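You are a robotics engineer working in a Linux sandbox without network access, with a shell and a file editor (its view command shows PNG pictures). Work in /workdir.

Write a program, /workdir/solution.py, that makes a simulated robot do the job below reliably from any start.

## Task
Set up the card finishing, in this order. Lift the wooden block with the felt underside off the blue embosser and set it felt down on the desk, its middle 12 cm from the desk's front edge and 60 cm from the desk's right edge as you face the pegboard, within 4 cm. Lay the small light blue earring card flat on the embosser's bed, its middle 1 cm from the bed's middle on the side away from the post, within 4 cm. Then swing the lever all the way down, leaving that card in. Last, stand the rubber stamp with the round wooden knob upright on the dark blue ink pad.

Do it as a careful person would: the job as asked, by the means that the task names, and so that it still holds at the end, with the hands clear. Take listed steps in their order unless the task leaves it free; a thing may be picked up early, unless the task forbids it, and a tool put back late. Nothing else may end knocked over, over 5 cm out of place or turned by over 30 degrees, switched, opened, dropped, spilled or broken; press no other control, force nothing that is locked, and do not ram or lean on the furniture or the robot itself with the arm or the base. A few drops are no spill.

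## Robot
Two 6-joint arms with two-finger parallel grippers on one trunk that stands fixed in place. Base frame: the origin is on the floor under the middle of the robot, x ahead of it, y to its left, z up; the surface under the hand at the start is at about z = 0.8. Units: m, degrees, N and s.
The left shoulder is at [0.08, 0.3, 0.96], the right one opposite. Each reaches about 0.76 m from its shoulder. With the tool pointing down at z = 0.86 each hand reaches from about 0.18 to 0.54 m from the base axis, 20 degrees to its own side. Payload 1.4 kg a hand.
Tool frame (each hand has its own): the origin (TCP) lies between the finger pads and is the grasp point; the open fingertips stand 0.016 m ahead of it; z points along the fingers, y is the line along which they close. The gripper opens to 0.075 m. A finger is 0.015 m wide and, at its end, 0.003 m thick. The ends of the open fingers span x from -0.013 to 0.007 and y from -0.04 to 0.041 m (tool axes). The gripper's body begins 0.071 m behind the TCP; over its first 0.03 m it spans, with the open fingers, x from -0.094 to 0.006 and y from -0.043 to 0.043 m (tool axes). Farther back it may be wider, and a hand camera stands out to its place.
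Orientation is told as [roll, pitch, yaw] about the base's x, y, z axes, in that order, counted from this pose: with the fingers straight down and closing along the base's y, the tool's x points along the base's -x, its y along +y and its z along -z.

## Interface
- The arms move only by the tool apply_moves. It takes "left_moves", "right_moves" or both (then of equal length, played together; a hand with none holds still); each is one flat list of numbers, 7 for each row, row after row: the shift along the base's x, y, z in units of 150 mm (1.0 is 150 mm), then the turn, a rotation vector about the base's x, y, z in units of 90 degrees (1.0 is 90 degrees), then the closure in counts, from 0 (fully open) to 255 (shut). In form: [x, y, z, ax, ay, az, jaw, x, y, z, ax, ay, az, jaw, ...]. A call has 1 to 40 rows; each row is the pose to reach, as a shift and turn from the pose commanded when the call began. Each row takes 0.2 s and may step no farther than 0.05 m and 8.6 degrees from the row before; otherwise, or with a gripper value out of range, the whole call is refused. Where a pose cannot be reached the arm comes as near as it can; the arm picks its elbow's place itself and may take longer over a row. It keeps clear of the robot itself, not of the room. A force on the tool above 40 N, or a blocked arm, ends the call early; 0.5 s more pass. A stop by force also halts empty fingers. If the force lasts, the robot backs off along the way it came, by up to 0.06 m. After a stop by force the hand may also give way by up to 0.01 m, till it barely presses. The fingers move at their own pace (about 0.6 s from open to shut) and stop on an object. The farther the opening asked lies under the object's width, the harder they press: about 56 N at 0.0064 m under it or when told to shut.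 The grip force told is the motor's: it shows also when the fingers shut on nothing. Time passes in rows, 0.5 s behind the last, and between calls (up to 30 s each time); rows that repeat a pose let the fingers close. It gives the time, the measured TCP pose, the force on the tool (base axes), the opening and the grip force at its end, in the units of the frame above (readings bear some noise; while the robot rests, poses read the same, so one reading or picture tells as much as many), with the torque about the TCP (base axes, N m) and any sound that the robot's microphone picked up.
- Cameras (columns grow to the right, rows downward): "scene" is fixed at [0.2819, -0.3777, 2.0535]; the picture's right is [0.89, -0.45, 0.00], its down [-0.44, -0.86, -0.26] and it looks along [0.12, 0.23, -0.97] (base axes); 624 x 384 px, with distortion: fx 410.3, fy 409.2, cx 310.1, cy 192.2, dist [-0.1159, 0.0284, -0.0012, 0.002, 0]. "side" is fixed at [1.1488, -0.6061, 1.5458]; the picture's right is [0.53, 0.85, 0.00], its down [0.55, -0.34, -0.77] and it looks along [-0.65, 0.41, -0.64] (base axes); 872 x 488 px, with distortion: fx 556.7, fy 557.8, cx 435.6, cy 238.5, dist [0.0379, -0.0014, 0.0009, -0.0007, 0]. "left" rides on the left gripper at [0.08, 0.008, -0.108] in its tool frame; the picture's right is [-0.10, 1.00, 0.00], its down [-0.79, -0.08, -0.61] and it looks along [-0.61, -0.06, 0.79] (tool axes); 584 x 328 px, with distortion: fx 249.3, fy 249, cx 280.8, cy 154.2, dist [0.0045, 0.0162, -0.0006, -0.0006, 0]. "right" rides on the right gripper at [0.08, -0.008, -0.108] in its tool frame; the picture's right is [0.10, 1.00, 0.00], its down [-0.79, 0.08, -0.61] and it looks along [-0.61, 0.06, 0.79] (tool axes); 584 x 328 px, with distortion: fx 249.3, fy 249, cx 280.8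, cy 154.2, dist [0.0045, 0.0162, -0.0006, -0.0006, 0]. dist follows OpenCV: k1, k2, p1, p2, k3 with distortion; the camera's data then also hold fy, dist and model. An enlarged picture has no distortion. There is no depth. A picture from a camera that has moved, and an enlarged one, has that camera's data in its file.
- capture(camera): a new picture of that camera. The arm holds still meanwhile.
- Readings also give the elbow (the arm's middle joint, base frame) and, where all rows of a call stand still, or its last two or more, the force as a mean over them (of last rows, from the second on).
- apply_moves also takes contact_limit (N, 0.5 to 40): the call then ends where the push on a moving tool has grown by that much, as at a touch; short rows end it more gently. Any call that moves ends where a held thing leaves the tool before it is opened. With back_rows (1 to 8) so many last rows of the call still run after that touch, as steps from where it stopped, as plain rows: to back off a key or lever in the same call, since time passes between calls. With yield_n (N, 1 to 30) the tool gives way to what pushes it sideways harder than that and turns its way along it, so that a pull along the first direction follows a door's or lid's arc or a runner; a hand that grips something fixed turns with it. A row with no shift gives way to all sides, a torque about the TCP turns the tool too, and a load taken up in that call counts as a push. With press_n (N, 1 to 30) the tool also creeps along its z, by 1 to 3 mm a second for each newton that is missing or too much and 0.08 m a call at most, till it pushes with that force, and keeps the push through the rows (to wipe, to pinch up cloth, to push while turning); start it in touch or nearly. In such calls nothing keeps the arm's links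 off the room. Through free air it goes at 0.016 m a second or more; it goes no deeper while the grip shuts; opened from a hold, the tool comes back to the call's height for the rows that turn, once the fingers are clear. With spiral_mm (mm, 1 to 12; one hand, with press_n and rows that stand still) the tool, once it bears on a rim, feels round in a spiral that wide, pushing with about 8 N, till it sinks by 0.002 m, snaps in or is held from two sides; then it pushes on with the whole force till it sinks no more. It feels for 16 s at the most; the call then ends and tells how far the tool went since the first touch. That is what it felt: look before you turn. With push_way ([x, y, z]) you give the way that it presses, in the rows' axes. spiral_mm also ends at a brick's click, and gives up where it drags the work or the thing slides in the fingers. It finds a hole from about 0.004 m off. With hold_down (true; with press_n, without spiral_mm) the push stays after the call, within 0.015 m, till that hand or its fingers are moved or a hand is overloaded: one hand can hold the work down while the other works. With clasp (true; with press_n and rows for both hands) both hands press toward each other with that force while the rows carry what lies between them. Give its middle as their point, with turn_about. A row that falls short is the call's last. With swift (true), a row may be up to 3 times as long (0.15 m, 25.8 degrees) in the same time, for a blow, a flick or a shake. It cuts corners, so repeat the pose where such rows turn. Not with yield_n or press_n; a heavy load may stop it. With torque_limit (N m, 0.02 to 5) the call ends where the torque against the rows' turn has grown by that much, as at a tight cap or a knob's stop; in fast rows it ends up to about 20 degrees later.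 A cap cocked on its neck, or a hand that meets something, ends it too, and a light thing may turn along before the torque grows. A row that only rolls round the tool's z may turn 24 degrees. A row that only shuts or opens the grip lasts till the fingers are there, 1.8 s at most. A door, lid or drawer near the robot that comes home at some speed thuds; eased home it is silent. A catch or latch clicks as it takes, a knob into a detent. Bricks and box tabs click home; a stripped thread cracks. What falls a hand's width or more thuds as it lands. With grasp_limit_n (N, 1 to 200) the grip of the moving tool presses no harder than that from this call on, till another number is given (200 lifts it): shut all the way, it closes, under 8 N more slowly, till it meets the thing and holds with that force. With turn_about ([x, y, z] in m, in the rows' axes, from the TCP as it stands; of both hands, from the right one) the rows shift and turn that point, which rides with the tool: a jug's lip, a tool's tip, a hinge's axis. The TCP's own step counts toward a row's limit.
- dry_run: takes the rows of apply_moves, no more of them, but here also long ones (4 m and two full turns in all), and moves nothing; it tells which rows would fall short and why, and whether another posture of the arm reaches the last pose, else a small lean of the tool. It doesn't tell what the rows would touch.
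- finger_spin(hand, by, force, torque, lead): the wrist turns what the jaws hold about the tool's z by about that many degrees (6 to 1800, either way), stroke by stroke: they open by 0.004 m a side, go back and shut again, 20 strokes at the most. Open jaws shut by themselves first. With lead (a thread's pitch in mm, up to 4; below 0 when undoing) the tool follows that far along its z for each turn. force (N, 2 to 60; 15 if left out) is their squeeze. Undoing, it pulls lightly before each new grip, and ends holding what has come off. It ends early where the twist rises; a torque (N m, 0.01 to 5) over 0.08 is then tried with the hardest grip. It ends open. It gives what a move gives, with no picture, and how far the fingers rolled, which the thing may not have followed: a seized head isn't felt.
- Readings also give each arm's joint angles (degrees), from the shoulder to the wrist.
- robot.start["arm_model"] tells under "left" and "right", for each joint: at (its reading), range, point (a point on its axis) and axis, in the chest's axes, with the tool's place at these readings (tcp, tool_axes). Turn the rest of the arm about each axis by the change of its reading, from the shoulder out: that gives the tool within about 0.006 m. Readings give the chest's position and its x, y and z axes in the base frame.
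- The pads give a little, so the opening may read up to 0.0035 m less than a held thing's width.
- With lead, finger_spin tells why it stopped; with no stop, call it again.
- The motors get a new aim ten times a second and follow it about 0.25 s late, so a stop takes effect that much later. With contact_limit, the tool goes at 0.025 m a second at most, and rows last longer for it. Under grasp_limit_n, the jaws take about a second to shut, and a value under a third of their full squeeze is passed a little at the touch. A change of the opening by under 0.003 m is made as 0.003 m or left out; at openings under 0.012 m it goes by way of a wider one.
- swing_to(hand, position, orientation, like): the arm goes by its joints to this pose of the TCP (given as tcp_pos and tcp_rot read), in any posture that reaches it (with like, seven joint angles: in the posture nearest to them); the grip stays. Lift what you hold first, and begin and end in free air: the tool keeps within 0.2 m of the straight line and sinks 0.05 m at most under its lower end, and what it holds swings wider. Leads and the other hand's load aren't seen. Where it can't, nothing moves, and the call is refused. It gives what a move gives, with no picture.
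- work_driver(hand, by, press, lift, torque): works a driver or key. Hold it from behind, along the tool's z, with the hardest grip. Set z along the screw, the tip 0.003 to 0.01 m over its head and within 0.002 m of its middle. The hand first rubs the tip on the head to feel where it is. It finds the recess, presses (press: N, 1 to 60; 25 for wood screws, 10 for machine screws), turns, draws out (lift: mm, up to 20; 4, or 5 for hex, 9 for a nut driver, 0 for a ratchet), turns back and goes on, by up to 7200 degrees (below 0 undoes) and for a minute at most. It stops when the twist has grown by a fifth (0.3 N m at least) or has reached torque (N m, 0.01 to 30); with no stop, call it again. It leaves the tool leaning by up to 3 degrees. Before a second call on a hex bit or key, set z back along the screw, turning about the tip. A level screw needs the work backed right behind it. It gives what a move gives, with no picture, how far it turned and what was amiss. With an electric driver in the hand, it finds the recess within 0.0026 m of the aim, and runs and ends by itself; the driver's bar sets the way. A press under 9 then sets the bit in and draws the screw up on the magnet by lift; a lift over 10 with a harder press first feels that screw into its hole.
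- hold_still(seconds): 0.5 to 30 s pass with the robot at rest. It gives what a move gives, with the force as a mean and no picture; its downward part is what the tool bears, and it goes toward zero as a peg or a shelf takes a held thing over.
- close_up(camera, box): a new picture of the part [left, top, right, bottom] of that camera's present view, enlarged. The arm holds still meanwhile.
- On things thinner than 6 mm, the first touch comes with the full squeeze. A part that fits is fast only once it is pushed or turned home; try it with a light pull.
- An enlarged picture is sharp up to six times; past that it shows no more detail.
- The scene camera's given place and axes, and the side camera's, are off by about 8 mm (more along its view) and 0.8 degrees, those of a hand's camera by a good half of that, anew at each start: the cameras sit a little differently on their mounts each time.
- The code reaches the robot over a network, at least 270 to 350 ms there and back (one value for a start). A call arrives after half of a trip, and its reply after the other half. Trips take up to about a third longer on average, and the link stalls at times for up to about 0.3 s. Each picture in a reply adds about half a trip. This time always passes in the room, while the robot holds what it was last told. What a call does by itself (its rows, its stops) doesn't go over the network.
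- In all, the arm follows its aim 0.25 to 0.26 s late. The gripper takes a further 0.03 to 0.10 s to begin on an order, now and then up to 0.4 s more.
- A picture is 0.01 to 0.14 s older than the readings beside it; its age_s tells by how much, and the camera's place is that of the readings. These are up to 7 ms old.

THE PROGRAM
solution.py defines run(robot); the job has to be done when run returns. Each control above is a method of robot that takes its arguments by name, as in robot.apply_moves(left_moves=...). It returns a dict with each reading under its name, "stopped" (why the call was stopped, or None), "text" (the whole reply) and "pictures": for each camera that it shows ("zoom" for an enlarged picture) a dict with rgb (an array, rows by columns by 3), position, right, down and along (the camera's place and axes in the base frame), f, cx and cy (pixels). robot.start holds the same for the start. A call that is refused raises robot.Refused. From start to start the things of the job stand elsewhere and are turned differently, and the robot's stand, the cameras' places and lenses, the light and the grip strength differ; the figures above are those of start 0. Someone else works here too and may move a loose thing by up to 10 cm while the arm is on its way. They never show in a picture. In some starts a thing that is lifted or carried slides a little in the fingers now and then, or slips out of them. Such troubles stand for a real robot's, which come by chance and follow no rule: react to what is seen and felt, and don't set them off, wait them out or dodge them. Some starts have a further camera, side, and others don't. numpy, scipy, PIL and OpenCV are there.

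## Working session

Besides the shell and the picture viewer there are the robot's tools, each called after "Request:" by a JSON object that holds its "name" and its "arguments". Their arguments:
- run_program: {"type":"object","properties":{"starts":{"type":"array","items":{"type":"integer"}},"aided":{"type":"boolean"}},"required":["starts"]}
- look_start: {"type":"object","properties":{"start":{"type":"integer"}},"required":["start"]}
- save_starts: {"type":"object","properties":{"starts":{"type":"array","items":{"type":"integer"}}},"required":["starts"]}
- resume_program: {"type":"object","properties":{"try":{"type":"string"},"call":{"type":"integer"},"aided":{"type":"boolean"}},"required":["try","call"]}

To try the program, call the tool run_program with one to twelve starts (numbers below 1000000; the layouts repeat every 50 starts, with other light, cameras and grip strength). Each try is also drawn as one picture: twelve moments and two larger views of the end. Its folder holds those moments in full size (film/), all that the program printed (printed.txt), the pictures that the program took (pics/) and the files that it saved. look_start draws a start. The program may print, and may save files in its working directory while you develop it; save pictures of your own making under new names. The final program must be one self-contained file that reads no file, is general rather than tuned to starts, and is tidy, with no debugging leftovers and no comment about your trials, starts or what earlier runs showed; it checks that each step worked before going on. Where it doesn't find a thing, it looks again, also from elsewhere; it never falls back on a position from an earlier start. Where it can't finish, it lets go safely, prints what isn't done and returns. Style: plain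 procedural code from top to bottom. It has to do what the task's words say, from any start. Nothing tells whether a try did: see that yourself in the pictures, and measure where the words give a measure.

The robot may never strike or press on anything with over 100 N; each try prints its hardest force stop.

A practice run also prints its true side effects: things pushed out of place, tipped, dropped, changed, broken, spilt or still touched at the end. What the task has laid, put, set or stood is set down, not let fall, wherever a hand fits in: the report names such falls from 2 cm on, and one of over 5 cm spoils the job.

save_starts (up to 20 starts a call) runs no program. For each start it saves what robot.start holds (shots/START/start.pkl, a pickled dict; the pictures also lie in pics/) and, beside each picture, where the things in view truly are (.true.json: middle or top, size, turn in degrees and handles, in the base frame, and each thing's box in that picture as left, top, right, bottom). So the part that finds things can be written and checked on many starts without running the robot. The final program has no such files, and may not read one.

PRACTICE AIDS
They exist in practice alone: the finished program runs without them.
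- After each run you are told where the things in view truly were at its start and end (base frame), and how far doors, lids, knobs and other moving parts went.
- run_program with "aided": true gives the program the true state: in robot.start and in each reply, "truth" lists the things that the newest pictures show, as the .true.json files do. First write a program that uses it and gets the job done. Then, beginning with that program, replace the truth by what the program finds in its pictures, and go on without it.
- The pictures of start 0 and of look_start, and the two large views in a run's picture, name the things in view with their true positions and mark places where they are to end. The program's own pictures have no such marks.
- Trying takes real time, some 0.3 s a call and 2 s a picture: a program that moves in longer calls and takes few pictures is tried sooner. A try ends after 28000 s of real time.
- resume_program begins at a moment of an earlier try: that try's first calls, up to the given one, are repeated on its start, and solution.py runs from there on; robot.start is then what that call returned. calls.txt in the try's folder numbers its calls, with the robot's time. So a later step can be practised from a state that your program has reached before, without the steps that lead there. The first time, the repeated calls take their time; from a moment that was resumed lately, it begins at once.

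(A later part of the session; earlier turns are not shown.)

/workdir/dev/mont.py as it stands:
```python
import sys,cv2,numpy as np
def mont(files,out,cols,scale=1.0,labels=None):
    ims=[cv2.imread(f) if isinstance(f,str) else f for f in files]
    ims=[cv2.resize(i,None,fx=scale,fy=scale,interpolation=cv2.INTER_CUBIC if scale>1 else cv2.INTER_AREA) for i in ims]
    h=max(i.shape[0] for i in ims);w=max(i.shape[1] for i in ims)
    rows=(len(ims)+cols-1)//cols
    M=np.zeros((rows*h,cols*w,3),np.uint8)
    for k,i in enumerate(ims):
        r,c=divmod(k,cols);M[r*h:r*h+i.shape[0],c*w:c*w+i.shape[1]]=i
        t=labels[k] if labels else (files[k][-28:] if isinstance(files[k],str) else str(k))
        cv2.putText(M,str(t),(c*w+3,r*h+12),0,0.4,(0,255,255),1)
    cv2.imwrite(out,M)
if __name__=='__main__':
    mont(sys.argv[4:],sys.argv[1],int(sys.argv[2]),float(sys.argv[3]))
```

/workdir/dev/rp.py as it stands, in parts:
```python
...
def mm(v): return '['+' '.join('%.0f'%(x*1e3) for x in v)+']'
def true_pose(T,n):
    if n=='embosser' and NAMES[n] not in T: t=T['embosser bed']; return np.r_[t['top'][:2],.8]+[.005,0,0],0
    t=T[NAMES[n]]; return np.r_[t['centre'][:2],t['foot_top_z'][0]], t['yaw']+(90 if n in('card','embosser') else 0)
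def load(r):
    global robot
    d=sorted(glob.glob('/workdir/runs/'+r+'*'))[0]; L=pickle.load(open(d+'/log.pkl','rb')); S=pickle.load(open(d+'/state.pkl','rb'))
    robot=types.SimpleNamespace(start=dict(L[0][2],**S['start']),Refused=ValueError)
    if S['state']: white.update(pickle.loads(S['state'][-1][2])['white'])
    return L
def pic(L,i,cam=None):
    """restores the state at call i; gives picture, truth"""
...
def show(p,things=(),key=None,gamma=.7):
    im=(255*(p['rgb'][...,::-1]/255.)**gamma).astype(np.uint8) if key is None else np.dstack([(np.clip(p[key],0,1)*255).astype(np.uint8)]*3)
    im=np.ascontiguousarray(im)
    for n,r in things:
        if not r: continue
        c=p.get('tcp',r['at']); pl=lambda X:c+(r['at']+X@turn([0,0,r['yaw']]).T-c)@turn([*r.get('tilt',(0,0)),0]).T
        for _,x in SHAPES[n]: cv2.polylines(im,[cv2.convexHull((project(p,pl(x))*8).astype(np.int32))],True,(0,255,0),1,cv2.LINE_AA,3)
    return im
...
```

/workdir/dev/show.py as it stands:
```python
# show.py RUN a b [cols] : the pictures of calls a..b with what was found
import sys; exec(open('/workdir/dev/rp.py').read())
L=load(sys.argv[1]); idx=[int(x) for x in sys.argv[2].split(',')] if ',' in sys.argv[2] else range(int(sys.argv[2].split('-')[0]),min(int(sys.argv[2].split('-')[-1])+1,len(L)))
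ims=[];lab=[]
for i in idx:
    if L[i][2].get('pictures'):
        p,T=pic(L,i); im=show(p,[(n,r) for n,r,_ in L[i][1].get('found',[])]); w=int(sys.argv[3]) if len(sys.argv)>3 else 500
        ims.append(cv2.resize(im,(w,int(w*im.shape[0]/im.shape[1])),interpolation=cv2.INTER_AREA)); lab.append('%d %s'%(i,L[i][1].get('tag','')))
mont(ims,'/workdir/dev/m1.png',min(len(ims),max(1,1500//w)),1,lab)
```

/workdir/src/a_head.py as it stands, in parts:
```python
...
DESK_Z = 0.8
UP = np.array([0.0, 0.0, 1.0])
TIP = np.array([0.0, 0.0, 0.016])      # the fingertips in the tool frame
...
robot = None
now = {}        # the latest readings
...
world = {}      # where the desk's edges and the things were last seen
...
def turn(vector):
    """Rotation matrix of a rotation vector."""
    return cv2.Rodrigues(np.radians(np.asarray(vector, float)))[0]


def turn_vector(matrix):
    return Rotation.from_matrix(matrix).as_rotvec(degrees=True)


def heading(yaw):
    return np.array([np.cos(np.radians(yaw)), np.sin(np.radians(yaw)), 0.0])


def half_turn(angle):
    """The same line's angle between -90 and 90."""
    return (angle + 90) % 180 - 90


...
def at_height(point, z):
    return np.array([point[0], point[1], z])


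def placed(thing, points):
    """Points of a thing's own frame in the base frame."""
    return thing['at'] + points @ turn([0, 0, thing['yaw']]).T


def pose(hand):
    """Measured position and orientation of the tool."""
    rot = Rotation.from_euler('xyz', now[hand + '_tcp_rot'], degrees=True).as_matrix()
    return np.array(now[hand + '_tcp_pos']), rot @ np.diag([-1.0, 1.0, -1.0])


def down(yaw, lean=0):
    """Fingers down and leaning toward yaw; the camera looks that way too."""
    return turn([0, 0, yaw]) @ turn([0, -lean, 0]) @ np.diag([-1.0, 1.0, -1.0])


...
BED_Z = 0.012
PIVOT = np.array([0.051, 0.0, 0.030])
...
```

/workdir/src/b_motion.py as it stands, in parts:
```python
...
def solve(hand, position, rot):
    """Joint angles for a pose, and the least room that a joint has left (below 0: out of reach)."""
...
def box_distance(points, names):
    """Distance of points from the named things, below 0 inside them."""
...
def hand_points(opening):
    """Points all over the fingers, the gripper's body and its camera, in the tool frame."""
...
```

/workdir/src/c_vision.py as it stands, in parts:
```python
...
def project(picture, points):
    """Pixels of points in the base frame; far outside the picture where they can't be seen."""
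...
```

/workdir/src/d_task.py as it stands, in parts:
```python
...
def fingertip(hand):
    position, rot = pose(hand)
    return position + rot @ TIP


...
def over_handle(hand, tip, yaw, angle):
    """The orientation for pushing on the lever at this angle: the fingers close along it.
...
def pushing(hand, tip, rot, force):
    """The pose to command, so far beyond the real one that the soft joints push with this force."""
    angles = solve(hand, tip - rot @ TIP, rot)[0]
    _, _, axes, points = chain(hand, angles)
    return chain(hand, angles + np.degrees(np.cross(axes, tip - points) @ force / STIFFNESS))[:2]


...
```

```bash
cd /workdir && cut -c1-150 runs/029_start20/log.txt | head -16; python3 - <<'E'
import pickle
L=pickle.load(open('/workdir/runs/029_start35/log.pkl','rb')); print(L[44][2]['text'][:700]); 
L=pickle.load(open('/workdir/runs/029_start8/log.pkl','rb')); print(L[45][2]['text'][:300]); print([round(x,3) for x in L[45][1]['right_moves'][:35]])
E
python3 dev/show.py 029_start10 60,65,71 520
```

```text
== begin #0 t=0
 #3 travel left [112 596 1000] err [1 1 -1] q [-80   7   0  92  71  90   0]
 #6 travel right [112 -595 1000] err [1 -1 -3] q [-80   7   0  92  71  90   0]
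 #9 travel right [387 -70 948] err [-2 -3 2] q [ 35  24   0  82  60  86 -14]
 #10 right sees embosser [470 -10 794] y-4 tilt -2 3 a0.85 v1.00 err [5 -10 -6] yaw -4
== move_block #10 t=28
 #11 grip 0.065 -> 0.065 0.1 block[445 -45 829] y-90 t0
 #13 travel right [450 -118 896] err [-0 0 4] q [ 14  28   0  92  47  47 -72]
 #14 right sees block [447 -50 806] y-93 tilt -2 5 a1.00 v1.00 err [2 -5 -6] yaw -3
 #15 move [445 -89 867] err [-2 0 -2] 0  
 #16 right sees block [445 -46 803] y-93 tilt -1 5 a0.78 v1.00 err [-0 -1 -9] yaw -3
n.py", line 726, in move_block
    position, rot = close_in(hand, 'block', block_grasp)
                    ~~~~~~~~^^^^^^^^^^^^^^^^^^^^^^^^^^^^
  File "solution.py", line 673, in close_in
    position, rot = grasp_pose(look(hand, name)[0])
clock: 118.6
left_tcp_pos: [0.5505, 0.0384, 0.9433]
left_tcp_rot: [-13.2, 1.8, 85.4]
left_contact_force: [9.1, -2.9, 6.4]
left_moment: [0.07, -0.16, -0.02]
left_finger_gap: 0.0062
left_gripper_force: 2.5
left_joint angles: [24.6, 59.0, 0.0, 26.3, 81.6, 92.8, 109.9]
left_elbow: [0.284, 0.1971, 1.0959]
left hand out of reach, approached as far as the arm can: row 12 (row 12: joint 4 at its end (1 is at the shoulder); short by 0.006 m and 0.0 degrees)
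right_tcp_pos: [0.113, -0.5954, 0.9977]
right_tcp_rot: [0.5, -9.3, -79.7]
right_contact_force: [-0.1, 0.4, -0.3]
right_moment: [-0.01, 0.0, 0.02]
right_finger_gap: 0.0655
right_gripper_force: 0.0
right_joint angles: [-80.1, 7.3, 0.0, 91.9, 71.5, 8
clock: 115.5
left_tcp_pos: [0.1127, 0.5968, 0.9991]
left_tcp_rot: [0.1, -9.9, 79.8]
left_contact_force: [-0.3, -0.4, -0.6]
left_moment: [-0.02, 0.02, 0.03]
left_finger_gap: 0.075
left_gripper_force: 0.1
left_joint angles: [-79.9, 7.0, 0.0, 91.9, 71.2, 90.1, -0.1]
left_elbow: [0.0693, 0.351, 1.222]
r
[-0.012, -0.01, -0.023, -0.004, 0.004, 0.0, 235.0, -0.023, -0.021, -0.045, -0.009, 0.007, 0.001, 235.0, -0.023, -0.021, -0.045, -0.009, 0.007, 0.001, 235.0]
```

View /workdir/dev/m1.png

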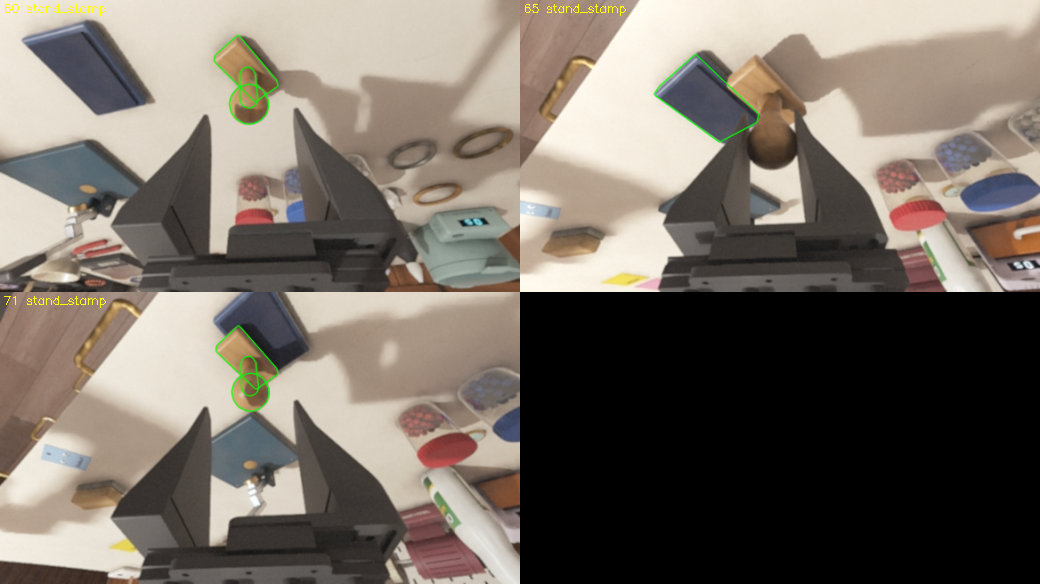

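```bash
cd /workdir && python3 - <<'E'
exec(open('/workdir/dev/rp.py').read())
L=load('029_start35')
for i in (41,44):
    now.update(L[i][2]); print(i,L[i][2]['text'].count('out of reach'),np.array(L[i][1]['left_moves']).reshape(-1,7)[[0,5,9,10,11,12,13,20,30,-1]].round(2))
print(robot.start['arm_model']['left']['range'])
L=load('029_start8'); print([l for l in L[45][2]['text'].split('\n') if 'stop' in l or 'right_' in l][:9]); print(L[44][2]['right_joint angles'])
L=load('029_start20'); p,T=pic(L,16)
b=L[16][1]['found'][0][1]; print(world['embosser'],b)
yaw=half_turn(b['yaw']-60)+60; pt=at_height(b['at'],DESK_Z+BED_Z+.027); body=hand_points(.065)
for flip in (0,-180):
  for lean in (45,30,55,15,0):
    rot=down(yaw+flip,lean); st=[pt-d*rot[:,2] for d in (0,.08)]
    print(flip,lean,[round(box_distance(s+body@rot.T,['embosser','stamp']).min()*1e3) for s in st],[round(solve('right',s,rot)[1]) for s in st])
E
```

```text
41 0 [[ -0.01   0.01  -0.03   0.01   0.01  -0.   235.  ]
 [ -0.11   0.09  -0.22   0.06   0.06  -0.   235.  ]
 [ -0.18   0.11  -0.28   0.09   0.08  -0.01 235.  ]
 [ -0.19   0.11  -0.29   0.1    0.08  -0.01 235.  ]
 [ -0.21   0.11  -0.31   0.12   0.08  -0.02 235.  ]
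 [ -0.23   0.11  -0.33   0.13   0.08  -0.02 235.  ]
 [ -0.25   0.11  -0.34   0.14   0.08  -0.03 235.  ]
 [ -0.33   0.1   -0.47   0.21   0.08  -0.07 235.  ]
 [ -0.37   0.07  -0.7    0.27   0.09  -0.1  235.  ]
 [ -0.44   0.11  -0.87   0.28   0.1   -0.11 235.  ]]
44 1 [[  0.02  -0.02   0.03  -0.01  -0.01   0.   235.  ]
 [  0.08  -0.09   0.2   -0.04  -0.04   0.   235.  ]
 [  0.13  -0.12   0.3   -0.05  -0.04   0.   235.  ]
 [  0.13  -0.12   0.34  -0.05  -0.05   0.   235.  ]
 [  0.14  -0.12   0.37  -0.05  -0.05   0.   235.  ]
 [  0.14  -0.13   0.4   -0.05  -0.06   0.   235.  ]
 [  0.15  -0.13   0.43  -0.05  -0.07   0.   235.  ]
 [  0.21  -0.1    0.61  -0.12  -0.07   0.05 235.  ]
 [  0.41  -0.09   0.81  -0.26  -0.09   0.11 235.  ]
 [  0.62  -0.27   1.34  -0.4   -0.21   0.1  235.  ]]
[[-148.0, 173.0], [-88.0, 118.0], [0.0, 0.0], [2.0, 175.0], [-88.0, 88.0], [2.0, 178.0], [-118.0, 118.0]]
['right_tcp_pos: [0.5284, -0.0506, 0.9374]', 'right_tcp_rot: [11.7, 1.5, -84.2]', 'right_contact_force: [-1.2, -4.4, 17.8]', 'right_moment: [-0.09, -0.13, 0.03]', 'right_finger_gap: 0.006', 'right_gripper_force: 4.6', 'right_joint angles: [24.2, 48.5, 0.0, 46.9, 73.0, 92.2, 108.3]', 'right_elbow: [0.2591, -0.2111, 1.1351]', 'stops so far: 1']
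[25.7, 54.5, 0.0, 50.4, 76.7, 92.5, 108.1]
{'at': array([ 0.469, -0.01 ,  0.8  ]), 'yaw': np.float64(0.7943185089904411), 'tilt': array([ 0., -0.]), 'bias': np.float64(0.13475795024056353), 'agree': np.float64(0.8125), 'visible': np.float64(1.0)} {'at': array([ 0.445, -0.046,  0.803]), 'yaw': np.float64(-92.75486186269052), 'tilt': array([-1.393,  5.057]), 'bias': np.float64(-0.026570813373635767), 'agree': np.float64(0.78125), 'visible': np.float64(1.0)}
0 45 [4, 62] [49, 46]
0 30 [-16, 42] [50, 36]
0 55 [5, 70] [39, 36]
0 15 [-13, 16] [35, 21]
0 0 [-16, -2] [18, -1]
-180 45 [-19, -10] [-1, -1]
-180 30 [-10, -14] [-1, -1]
-180 55 [-17, -2] [-1, -1]
-180 15 [-4, -7] [-1, -1]
-180 0 [-2, 15] [-1, -1]
```

```bash
cd /workdir && python3 - <<'E'
exec(open('/workdir/dev/rp.py').read())
L=load('029_start35'); hand='left'
i=max(j for j in range(40) if L[j][1].get('found')); e=L[i][1]['found'][0][1]
now.update(L[39][2]); pivot,axis=placed(e,PIVOT),heading(e['yaw']-90); arm=fingertip(hand)-pivot
for ang in (45,37,30,20,10,4,2,0):
    tip=pivot+turn(ang*axis)@arm; rot=over_handle(hand,tip,e['yaw'],ang); q,room=solve(hand,tip-rot@TIP,rot)
    print(ang,mm(tip),'z',rot[:,2].round(2),q.round(0),round(room))
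    for F in ((12,0,-3) if ang==0 else ()):
        p,R=pushing(hand,tip,rot,-F*UP); print('   ',F,mm(p),R[:,2].round(2),solve(hand,p,R)[0].round(0))
E
```

```text
45 [501 52 850] z [-0.    0.05 -1.  ] [ 26.  59.   0.  43.  80.  93. 108.] 8
37 [506 52 867] z [ 0.02  0.05 -1.  ] [ 25.  59.   0.  37.  84.  93. 108.] 4
30 [513 52 881] z [ 0.05  0.05 -1.  ] [ 26.  59.   0.  35.  85.  94. 109.] 3
20 [524 53 899] z [ 0.05 -0.07 -1.  ] [ 23.  58.   0.  34.  84.  88. 109.] 4
10 [539 53 915] z [ 0.07 -0.19 -0.98] [ 20.  57.   0.  35.  81.  81. 109.] 7
4 [550 53 923] z [ 0.09 -0.26 -0.96] [ 18.  56.   0.  35.  79.  77. 110.] 8
2 [553 53 926] z [ 0.11 -0.28 -0.95] [ 18.  55.   0.  37.  76.  76. 109.] 9
0 [557 53 928] z [ 0.11 -0.31 -0.95] [ 17.  56.   0.  35.  77.  75. 109.] 9
    12 [534 81 882] [-0.04 -0.16 -0.99] [ 17.  61.   0.  38.  81.  81. 109.]
    0 [555 58 943] [ 0.11 -0.31 -0.95] [ 17.  56.   0.  35.  77.  75. 109.]
    -3 [559 53 960] [ 0.14 -0.34 -0.93] [ 17.  55.   0.  35.  76.  73. 109.]
```

```bash
cd /workdir && python3 - <<'E'
exec(open('/workdir/dev/rp.py').read())
for r,idx,h in (('029_start35',range(40,47),'left'),('029_start10',range(46,51),'right'),('029_start8',range(42,46),'right')):
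  L=load(r)
  for i in idx:
    o=L[i][2]; k=L[i][1]; n=len(k.get(h+'_moves',[]))//7
    print(r,i,L[i][0],n,'dt %.1f'%(o['clock']-L[i-1][2]['clock']),o[h+'_tcp_pos'],o[h+'_joint angles'],o[h+'_contact_force'],[l for l in o['text'].split('\n') if not l.startswith(('left_','right_','chest','clock','truth','stops'))][:2])
E
```

```text
029_start35 40 apply_moves 13 dt 3.5 [0.5552, 0.0592, 0.9429] [17.5, 56.3, 0.0, 35.1, 77.1, 75.8, 108.8] [-0.6, 0.0, 7.7] ["left joints allow a turn about the tool's z of: [10.0, 0.0]"]
029_start35 41 apply_moves 38 dt 9.9 [0.4946, 0.0586, 0.8656] [25.3, 58.1, 0.0, 43.7, 81.5, 93.2, 108.4] [-4.0, 1.6, 26.1] ["left joints allow a turn about the tool's z of: [20.0, 0.0]", 'heard: thud']
029_start35 42 apply_moves 2 dt 1.3 [0.495, 0.0587, 0.8649] [25.3, 58.4, 0.0, 43.1, 81.9, 93.2, 108.5] [-6.0, 2.9, 27.3] ["left joints allow a turn about the tool's z of: [20.0, 0.0]"]
029_start35 43 apply_moves 3 dt 1.4 [0.4947, 0.0594, 0.8647] [25.2, 58.5, 0.0, 43.1, 82.0, 93.3, 108.3] [-2.5, 1.9, 30.1] ["left joints allow a turn about the tool's z of: [20.0, 0.0]"]
029_start35 44 apply_moves 38 dt 5.0 [0.5505, 0.0384, 0.9433] [24.6, 59.0, 0.0, 26.3, 81.6, 92.8, 109.9] [9.1, -2.9, 6.4] ['left hand out of reach, approached as far as the arm can: row 12 (row 12: joint 4 at its end (1 is at the shoulder); short by 0.006 m and 0.0 degrees)', "left joints allow a turn about the tool's z of: [0.0, 0.0]"]
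029_start35 45 apply_moves 5 dt 2.0 [0.5038, 0.0323, 0.9202] [28.1, 57.7, 0.0, 32.0, 87.1, 94.7, 111.6] [-8.0, 3.9, -3.0] ["left joints allow a turn about the tool's z of: [0.0, 0.0]"]
029_start35 46 swing_to 0 dt 1.0 [0.5035, 0.0328, 0.92] [28.1, 57.2, 0.0, 33.0, 86.6, 94.8, 111.6] [-7.3, 3.3, -2.9] []
029_start10 46 apply_moves 38 dt 8.6 [0.3864, -0.0535, 0.8727] [32.0, 32.7, 0.0, 86.6, 63.5, 92.0, 107.8] [-3.9, -2.8, 24.5] ["right joints allow a turn about the tool's z of: [0.0, -230.0]", 'heard: thud']
029_start10 47 apply_moves 2 dt 1.3 [0.3848, -0.0546, 0.8702] [32.0, 32.9, 0.0, 86.9, 63.5, 92.1, 107.7] [-3.2, -0.5, 24.7] ["right joints allow a turn about the tool's z of: [0.0, -230.0]"]
029_start10 48 apply_moves 3 dt 1.4 [0.3844, -0.0549, 0.8681] [32.1, 33.1, 0.0, 87.1, 63.3, 92.2, 107.6] [-2.7, -0.9, 27.9] ["right joints allow a turn about the tool's z of: [0.0, -230.0]"]
029_start10 49 apply_moves 38 dt 8.6 [0.4495, -0.0494, 0.9586] [21.4, 32.5, 0.0, 73.1, 67.5, 71.8, 108.4] [0.6, 0.7, -2.0] ["right joints allow a turn about the tool's z of: [0.0, -230.0]"]
029_start10 50 apply_moves 5 dt 1.8 [0.4486, -0.0499, 0.9807] [21.6, 33.0, 0.0, 67.1, 73.7, 72.5, 108.3] [-3.2, -1.8, -1.5] ["right joints allow a turn about the tool's z of: [0.0, -70.0]"]
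029_start8 42 apply_moves 2 dt 1.2 [0.4912, -0.0538, 0.8717] [25.7, 54.6, 0.0, 49.0, 77.8, 92.5, 108.1] [-2.4, -0.7, 24.7] ["right joints allow a turn about the tool's z of: [0.0, -30.0]"]
029_start8 43 apply_moves 2 dt 1.2 [0.4906, -0.0543, 0.8679] [25.7, 55.2, 0.0, 48.6, 78.2, 92.5, 108.1] [-2.6, -1.3, 26.6] ["right joints allow a turn about the tool's z of: [0.0, -30.0]"]
029_start8 44 apply_moves 3 dt 1.4 [0.4902, -0.0549, 0.8664] [25.7, 54.5, 0.0, 50.4, 76.7, 92.5, 108.1] [0.8, 0.0, 29.7] ["right joints allow a turn about the tool's z of: [0.0, -40.0]"]
029_start8 45 apply_moves 3 dt 1.5 [0.5284, -0.0506, 0.9374] [24.2, 48.5, 0.0, 46.9, 73.0, 92.2, 108.3] [-1.2, -4.4, 17.8] ["right joints allow a turn about the tool's z of: [0.0, -30.0]", 'stopped in row 3 (right hand): the arm was blocked (hand on something outside); the commanded pose is now the measured one']
```

```bash
cd /workdir && python3 - <<'E'
exec(open('/workdir/dev/rp.py').read())
for r,h in (('029_start35','left'),('029_start10','right'),('029_start8','right'),('028_start0','right'),('021_start35','left'),('017_start1','right')):
  L=load(r); now.update(L[0][2]); a,R=pose(h); out=[]
  for i,(c,k,o) in enumerate(L[1:],1):
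    now.update(o); p,Rm=pose(h)
    if c=='apply_moves' and h+'_moves' in k:
        m=np.array(k[h+'_moves'][-7:]); a=a+m[:3]*.15; R=turn(m[3:6]*90)@R
    lag=np.linalg.norm(a-p)
    if lag>.075: out.append('%d:%.0f/%.0fdeg'%(i,lag*1e3,np.linalg.norm(turn_vector(R@Rm.T))))
    if c=='swing_to' or o.get('stopped'): a,R=p,Rm
  print(r,*out)
E
```

```text
029_start35 41:103/13deg 42:106/13deg 43:113/14deg
029_start10 46:76/12deg 47:78/12deg 48:84/13deg
029_start8 41:99/14deg 42:105/15deg 43:109/16deg 44:118/17deg 45:203/31deg
028_start0 15:113/15deg 16:119/16deg 42:87/16deg 43:96/18deg 44:102/19deg 45:98/18deg 46:117/21deg
021_start35 19:78/13deg 20:88/15deg 21:98/17deg 22:107/18deg 23:113/19deg 24:109/18deg 25:108/19deg 26:108/18deg 27:101/16deg 28:99/16deg 29:96/14deg 30:96/14deg 31:93/13deg 32:93/13deg 33:96/13deg 34:97/12deg 35:105/12deg 36:112/13deg 37:103/12deg 38:89/10deg 39:84/10deg 40:81/11deg 41:88/16deg
017_start1 18:76/15deg 19:85/16deg 20:93/18deg 21:94/18deg 22:94/17deg 23:94/17deg 24:93/17deg 25:94/16deg 26:94/16deg 27:91/15deg 28:96/14deg 29:96/14deg 30:96/14deg 31:98/14deg 32:98/14deg 33:101/14deg 34:102/13deg 35:102/13deg 36:107/14deg 37:109/15deg 38:114/15deg 39:121/16deg 40:123/17deg 41:123/17deg 42:126/17deg 43:126/17deg 44:119/16deg 45:118/16deg 46:116/16deg 47:122/16deg 48:122/16deg 49:104/15deg 50:101/15deg 51:101/16deg 52:91/14deg 53:85/13deg 54:91/14deg 55:93/14deg 56:93/14deg 57:81/12deg
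```

```bash
cd /workdir && python3 - <<'E'
exec(open('/workdir/dev/rp.py').read())
for r,h in (('017_start1','right'),('021_start35','left'),('028_start0','right')):
  L=load(r); print(r,[(i,round(float(np.linalg.norm(o[h+'_contact_force'])),1)) for i,(c,k,o) in enumerate(L) if h+'_contact_force' in o and np.linalg.norm(o[h+'_contact_force'])>25.5])
E
```

```text
017_start1 [(36, 27.1), (37, 28.0), (38, 29.8), (39, 31.0)]
021_start35 [(35, 27.2), (36, 28.9), (37, 27.1)]
028_start0 [(15, 25.6), (16, 26.6)]
```

```bash
cd /workdir && python3 - <<'E'
exec(open('/workdir/dev/rp.py').read())
ims=[];lab=[]
for r in ('016_start1','017_start1'):
    L=load(r); idx=[i for i in range(1,len(L)) if L[i][2].get('pictures')]; print(r,idx)
    for i in (idx[-1:] if r[2]=='6' else idx[:2]):
        p,T=pic(L,i); ims+= [show(p),show(p,key='light blue'),show(dict(p,l=(p['light']+2)/2),key='l')]; lab+=[f'{r} {i}','','']
        c=true_pose(T,'card')[0]
        for d in ([0,0,0],[-.04,0,0],[0,-.05,0]): 
            u=project(p,c+d).astype(int); print(i,d,p['rgb'][u[1],u[0]],p['light'][u[1],u[0]].round(2))
mont([cv2.resize(i,(500,281)) for i in ims],'/workdir/dev/m1.png',3,1,lab)
E
```

```text
016_start1 [4, 11, 16, 18, 20, 22, 28, 34, 40]
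40 [0, 0, 0] [63 68 72] -0.9
40 [-0.04, 0, 0] [35 36 35] -1.44
40 [0, -0.05, 0] [58 59 60] -1.05
017_start1 [5, 7, 9, 11, 17, 23, 29, 35, 41, 43]
5 [0, 0, 0] [81 76 76] -0.73
5 [-0.04, 0, 0] [67 53 45] -1.07
5 [0, -0.05, 0] [42 43 43] -1.26
7 [0, 0, 0] [67 68 72] -0.82
7 [-0.04, 0, 0] [57 47 40] -1.18
7 [0, -0.05, 0] [50 52 53] -1.13
```

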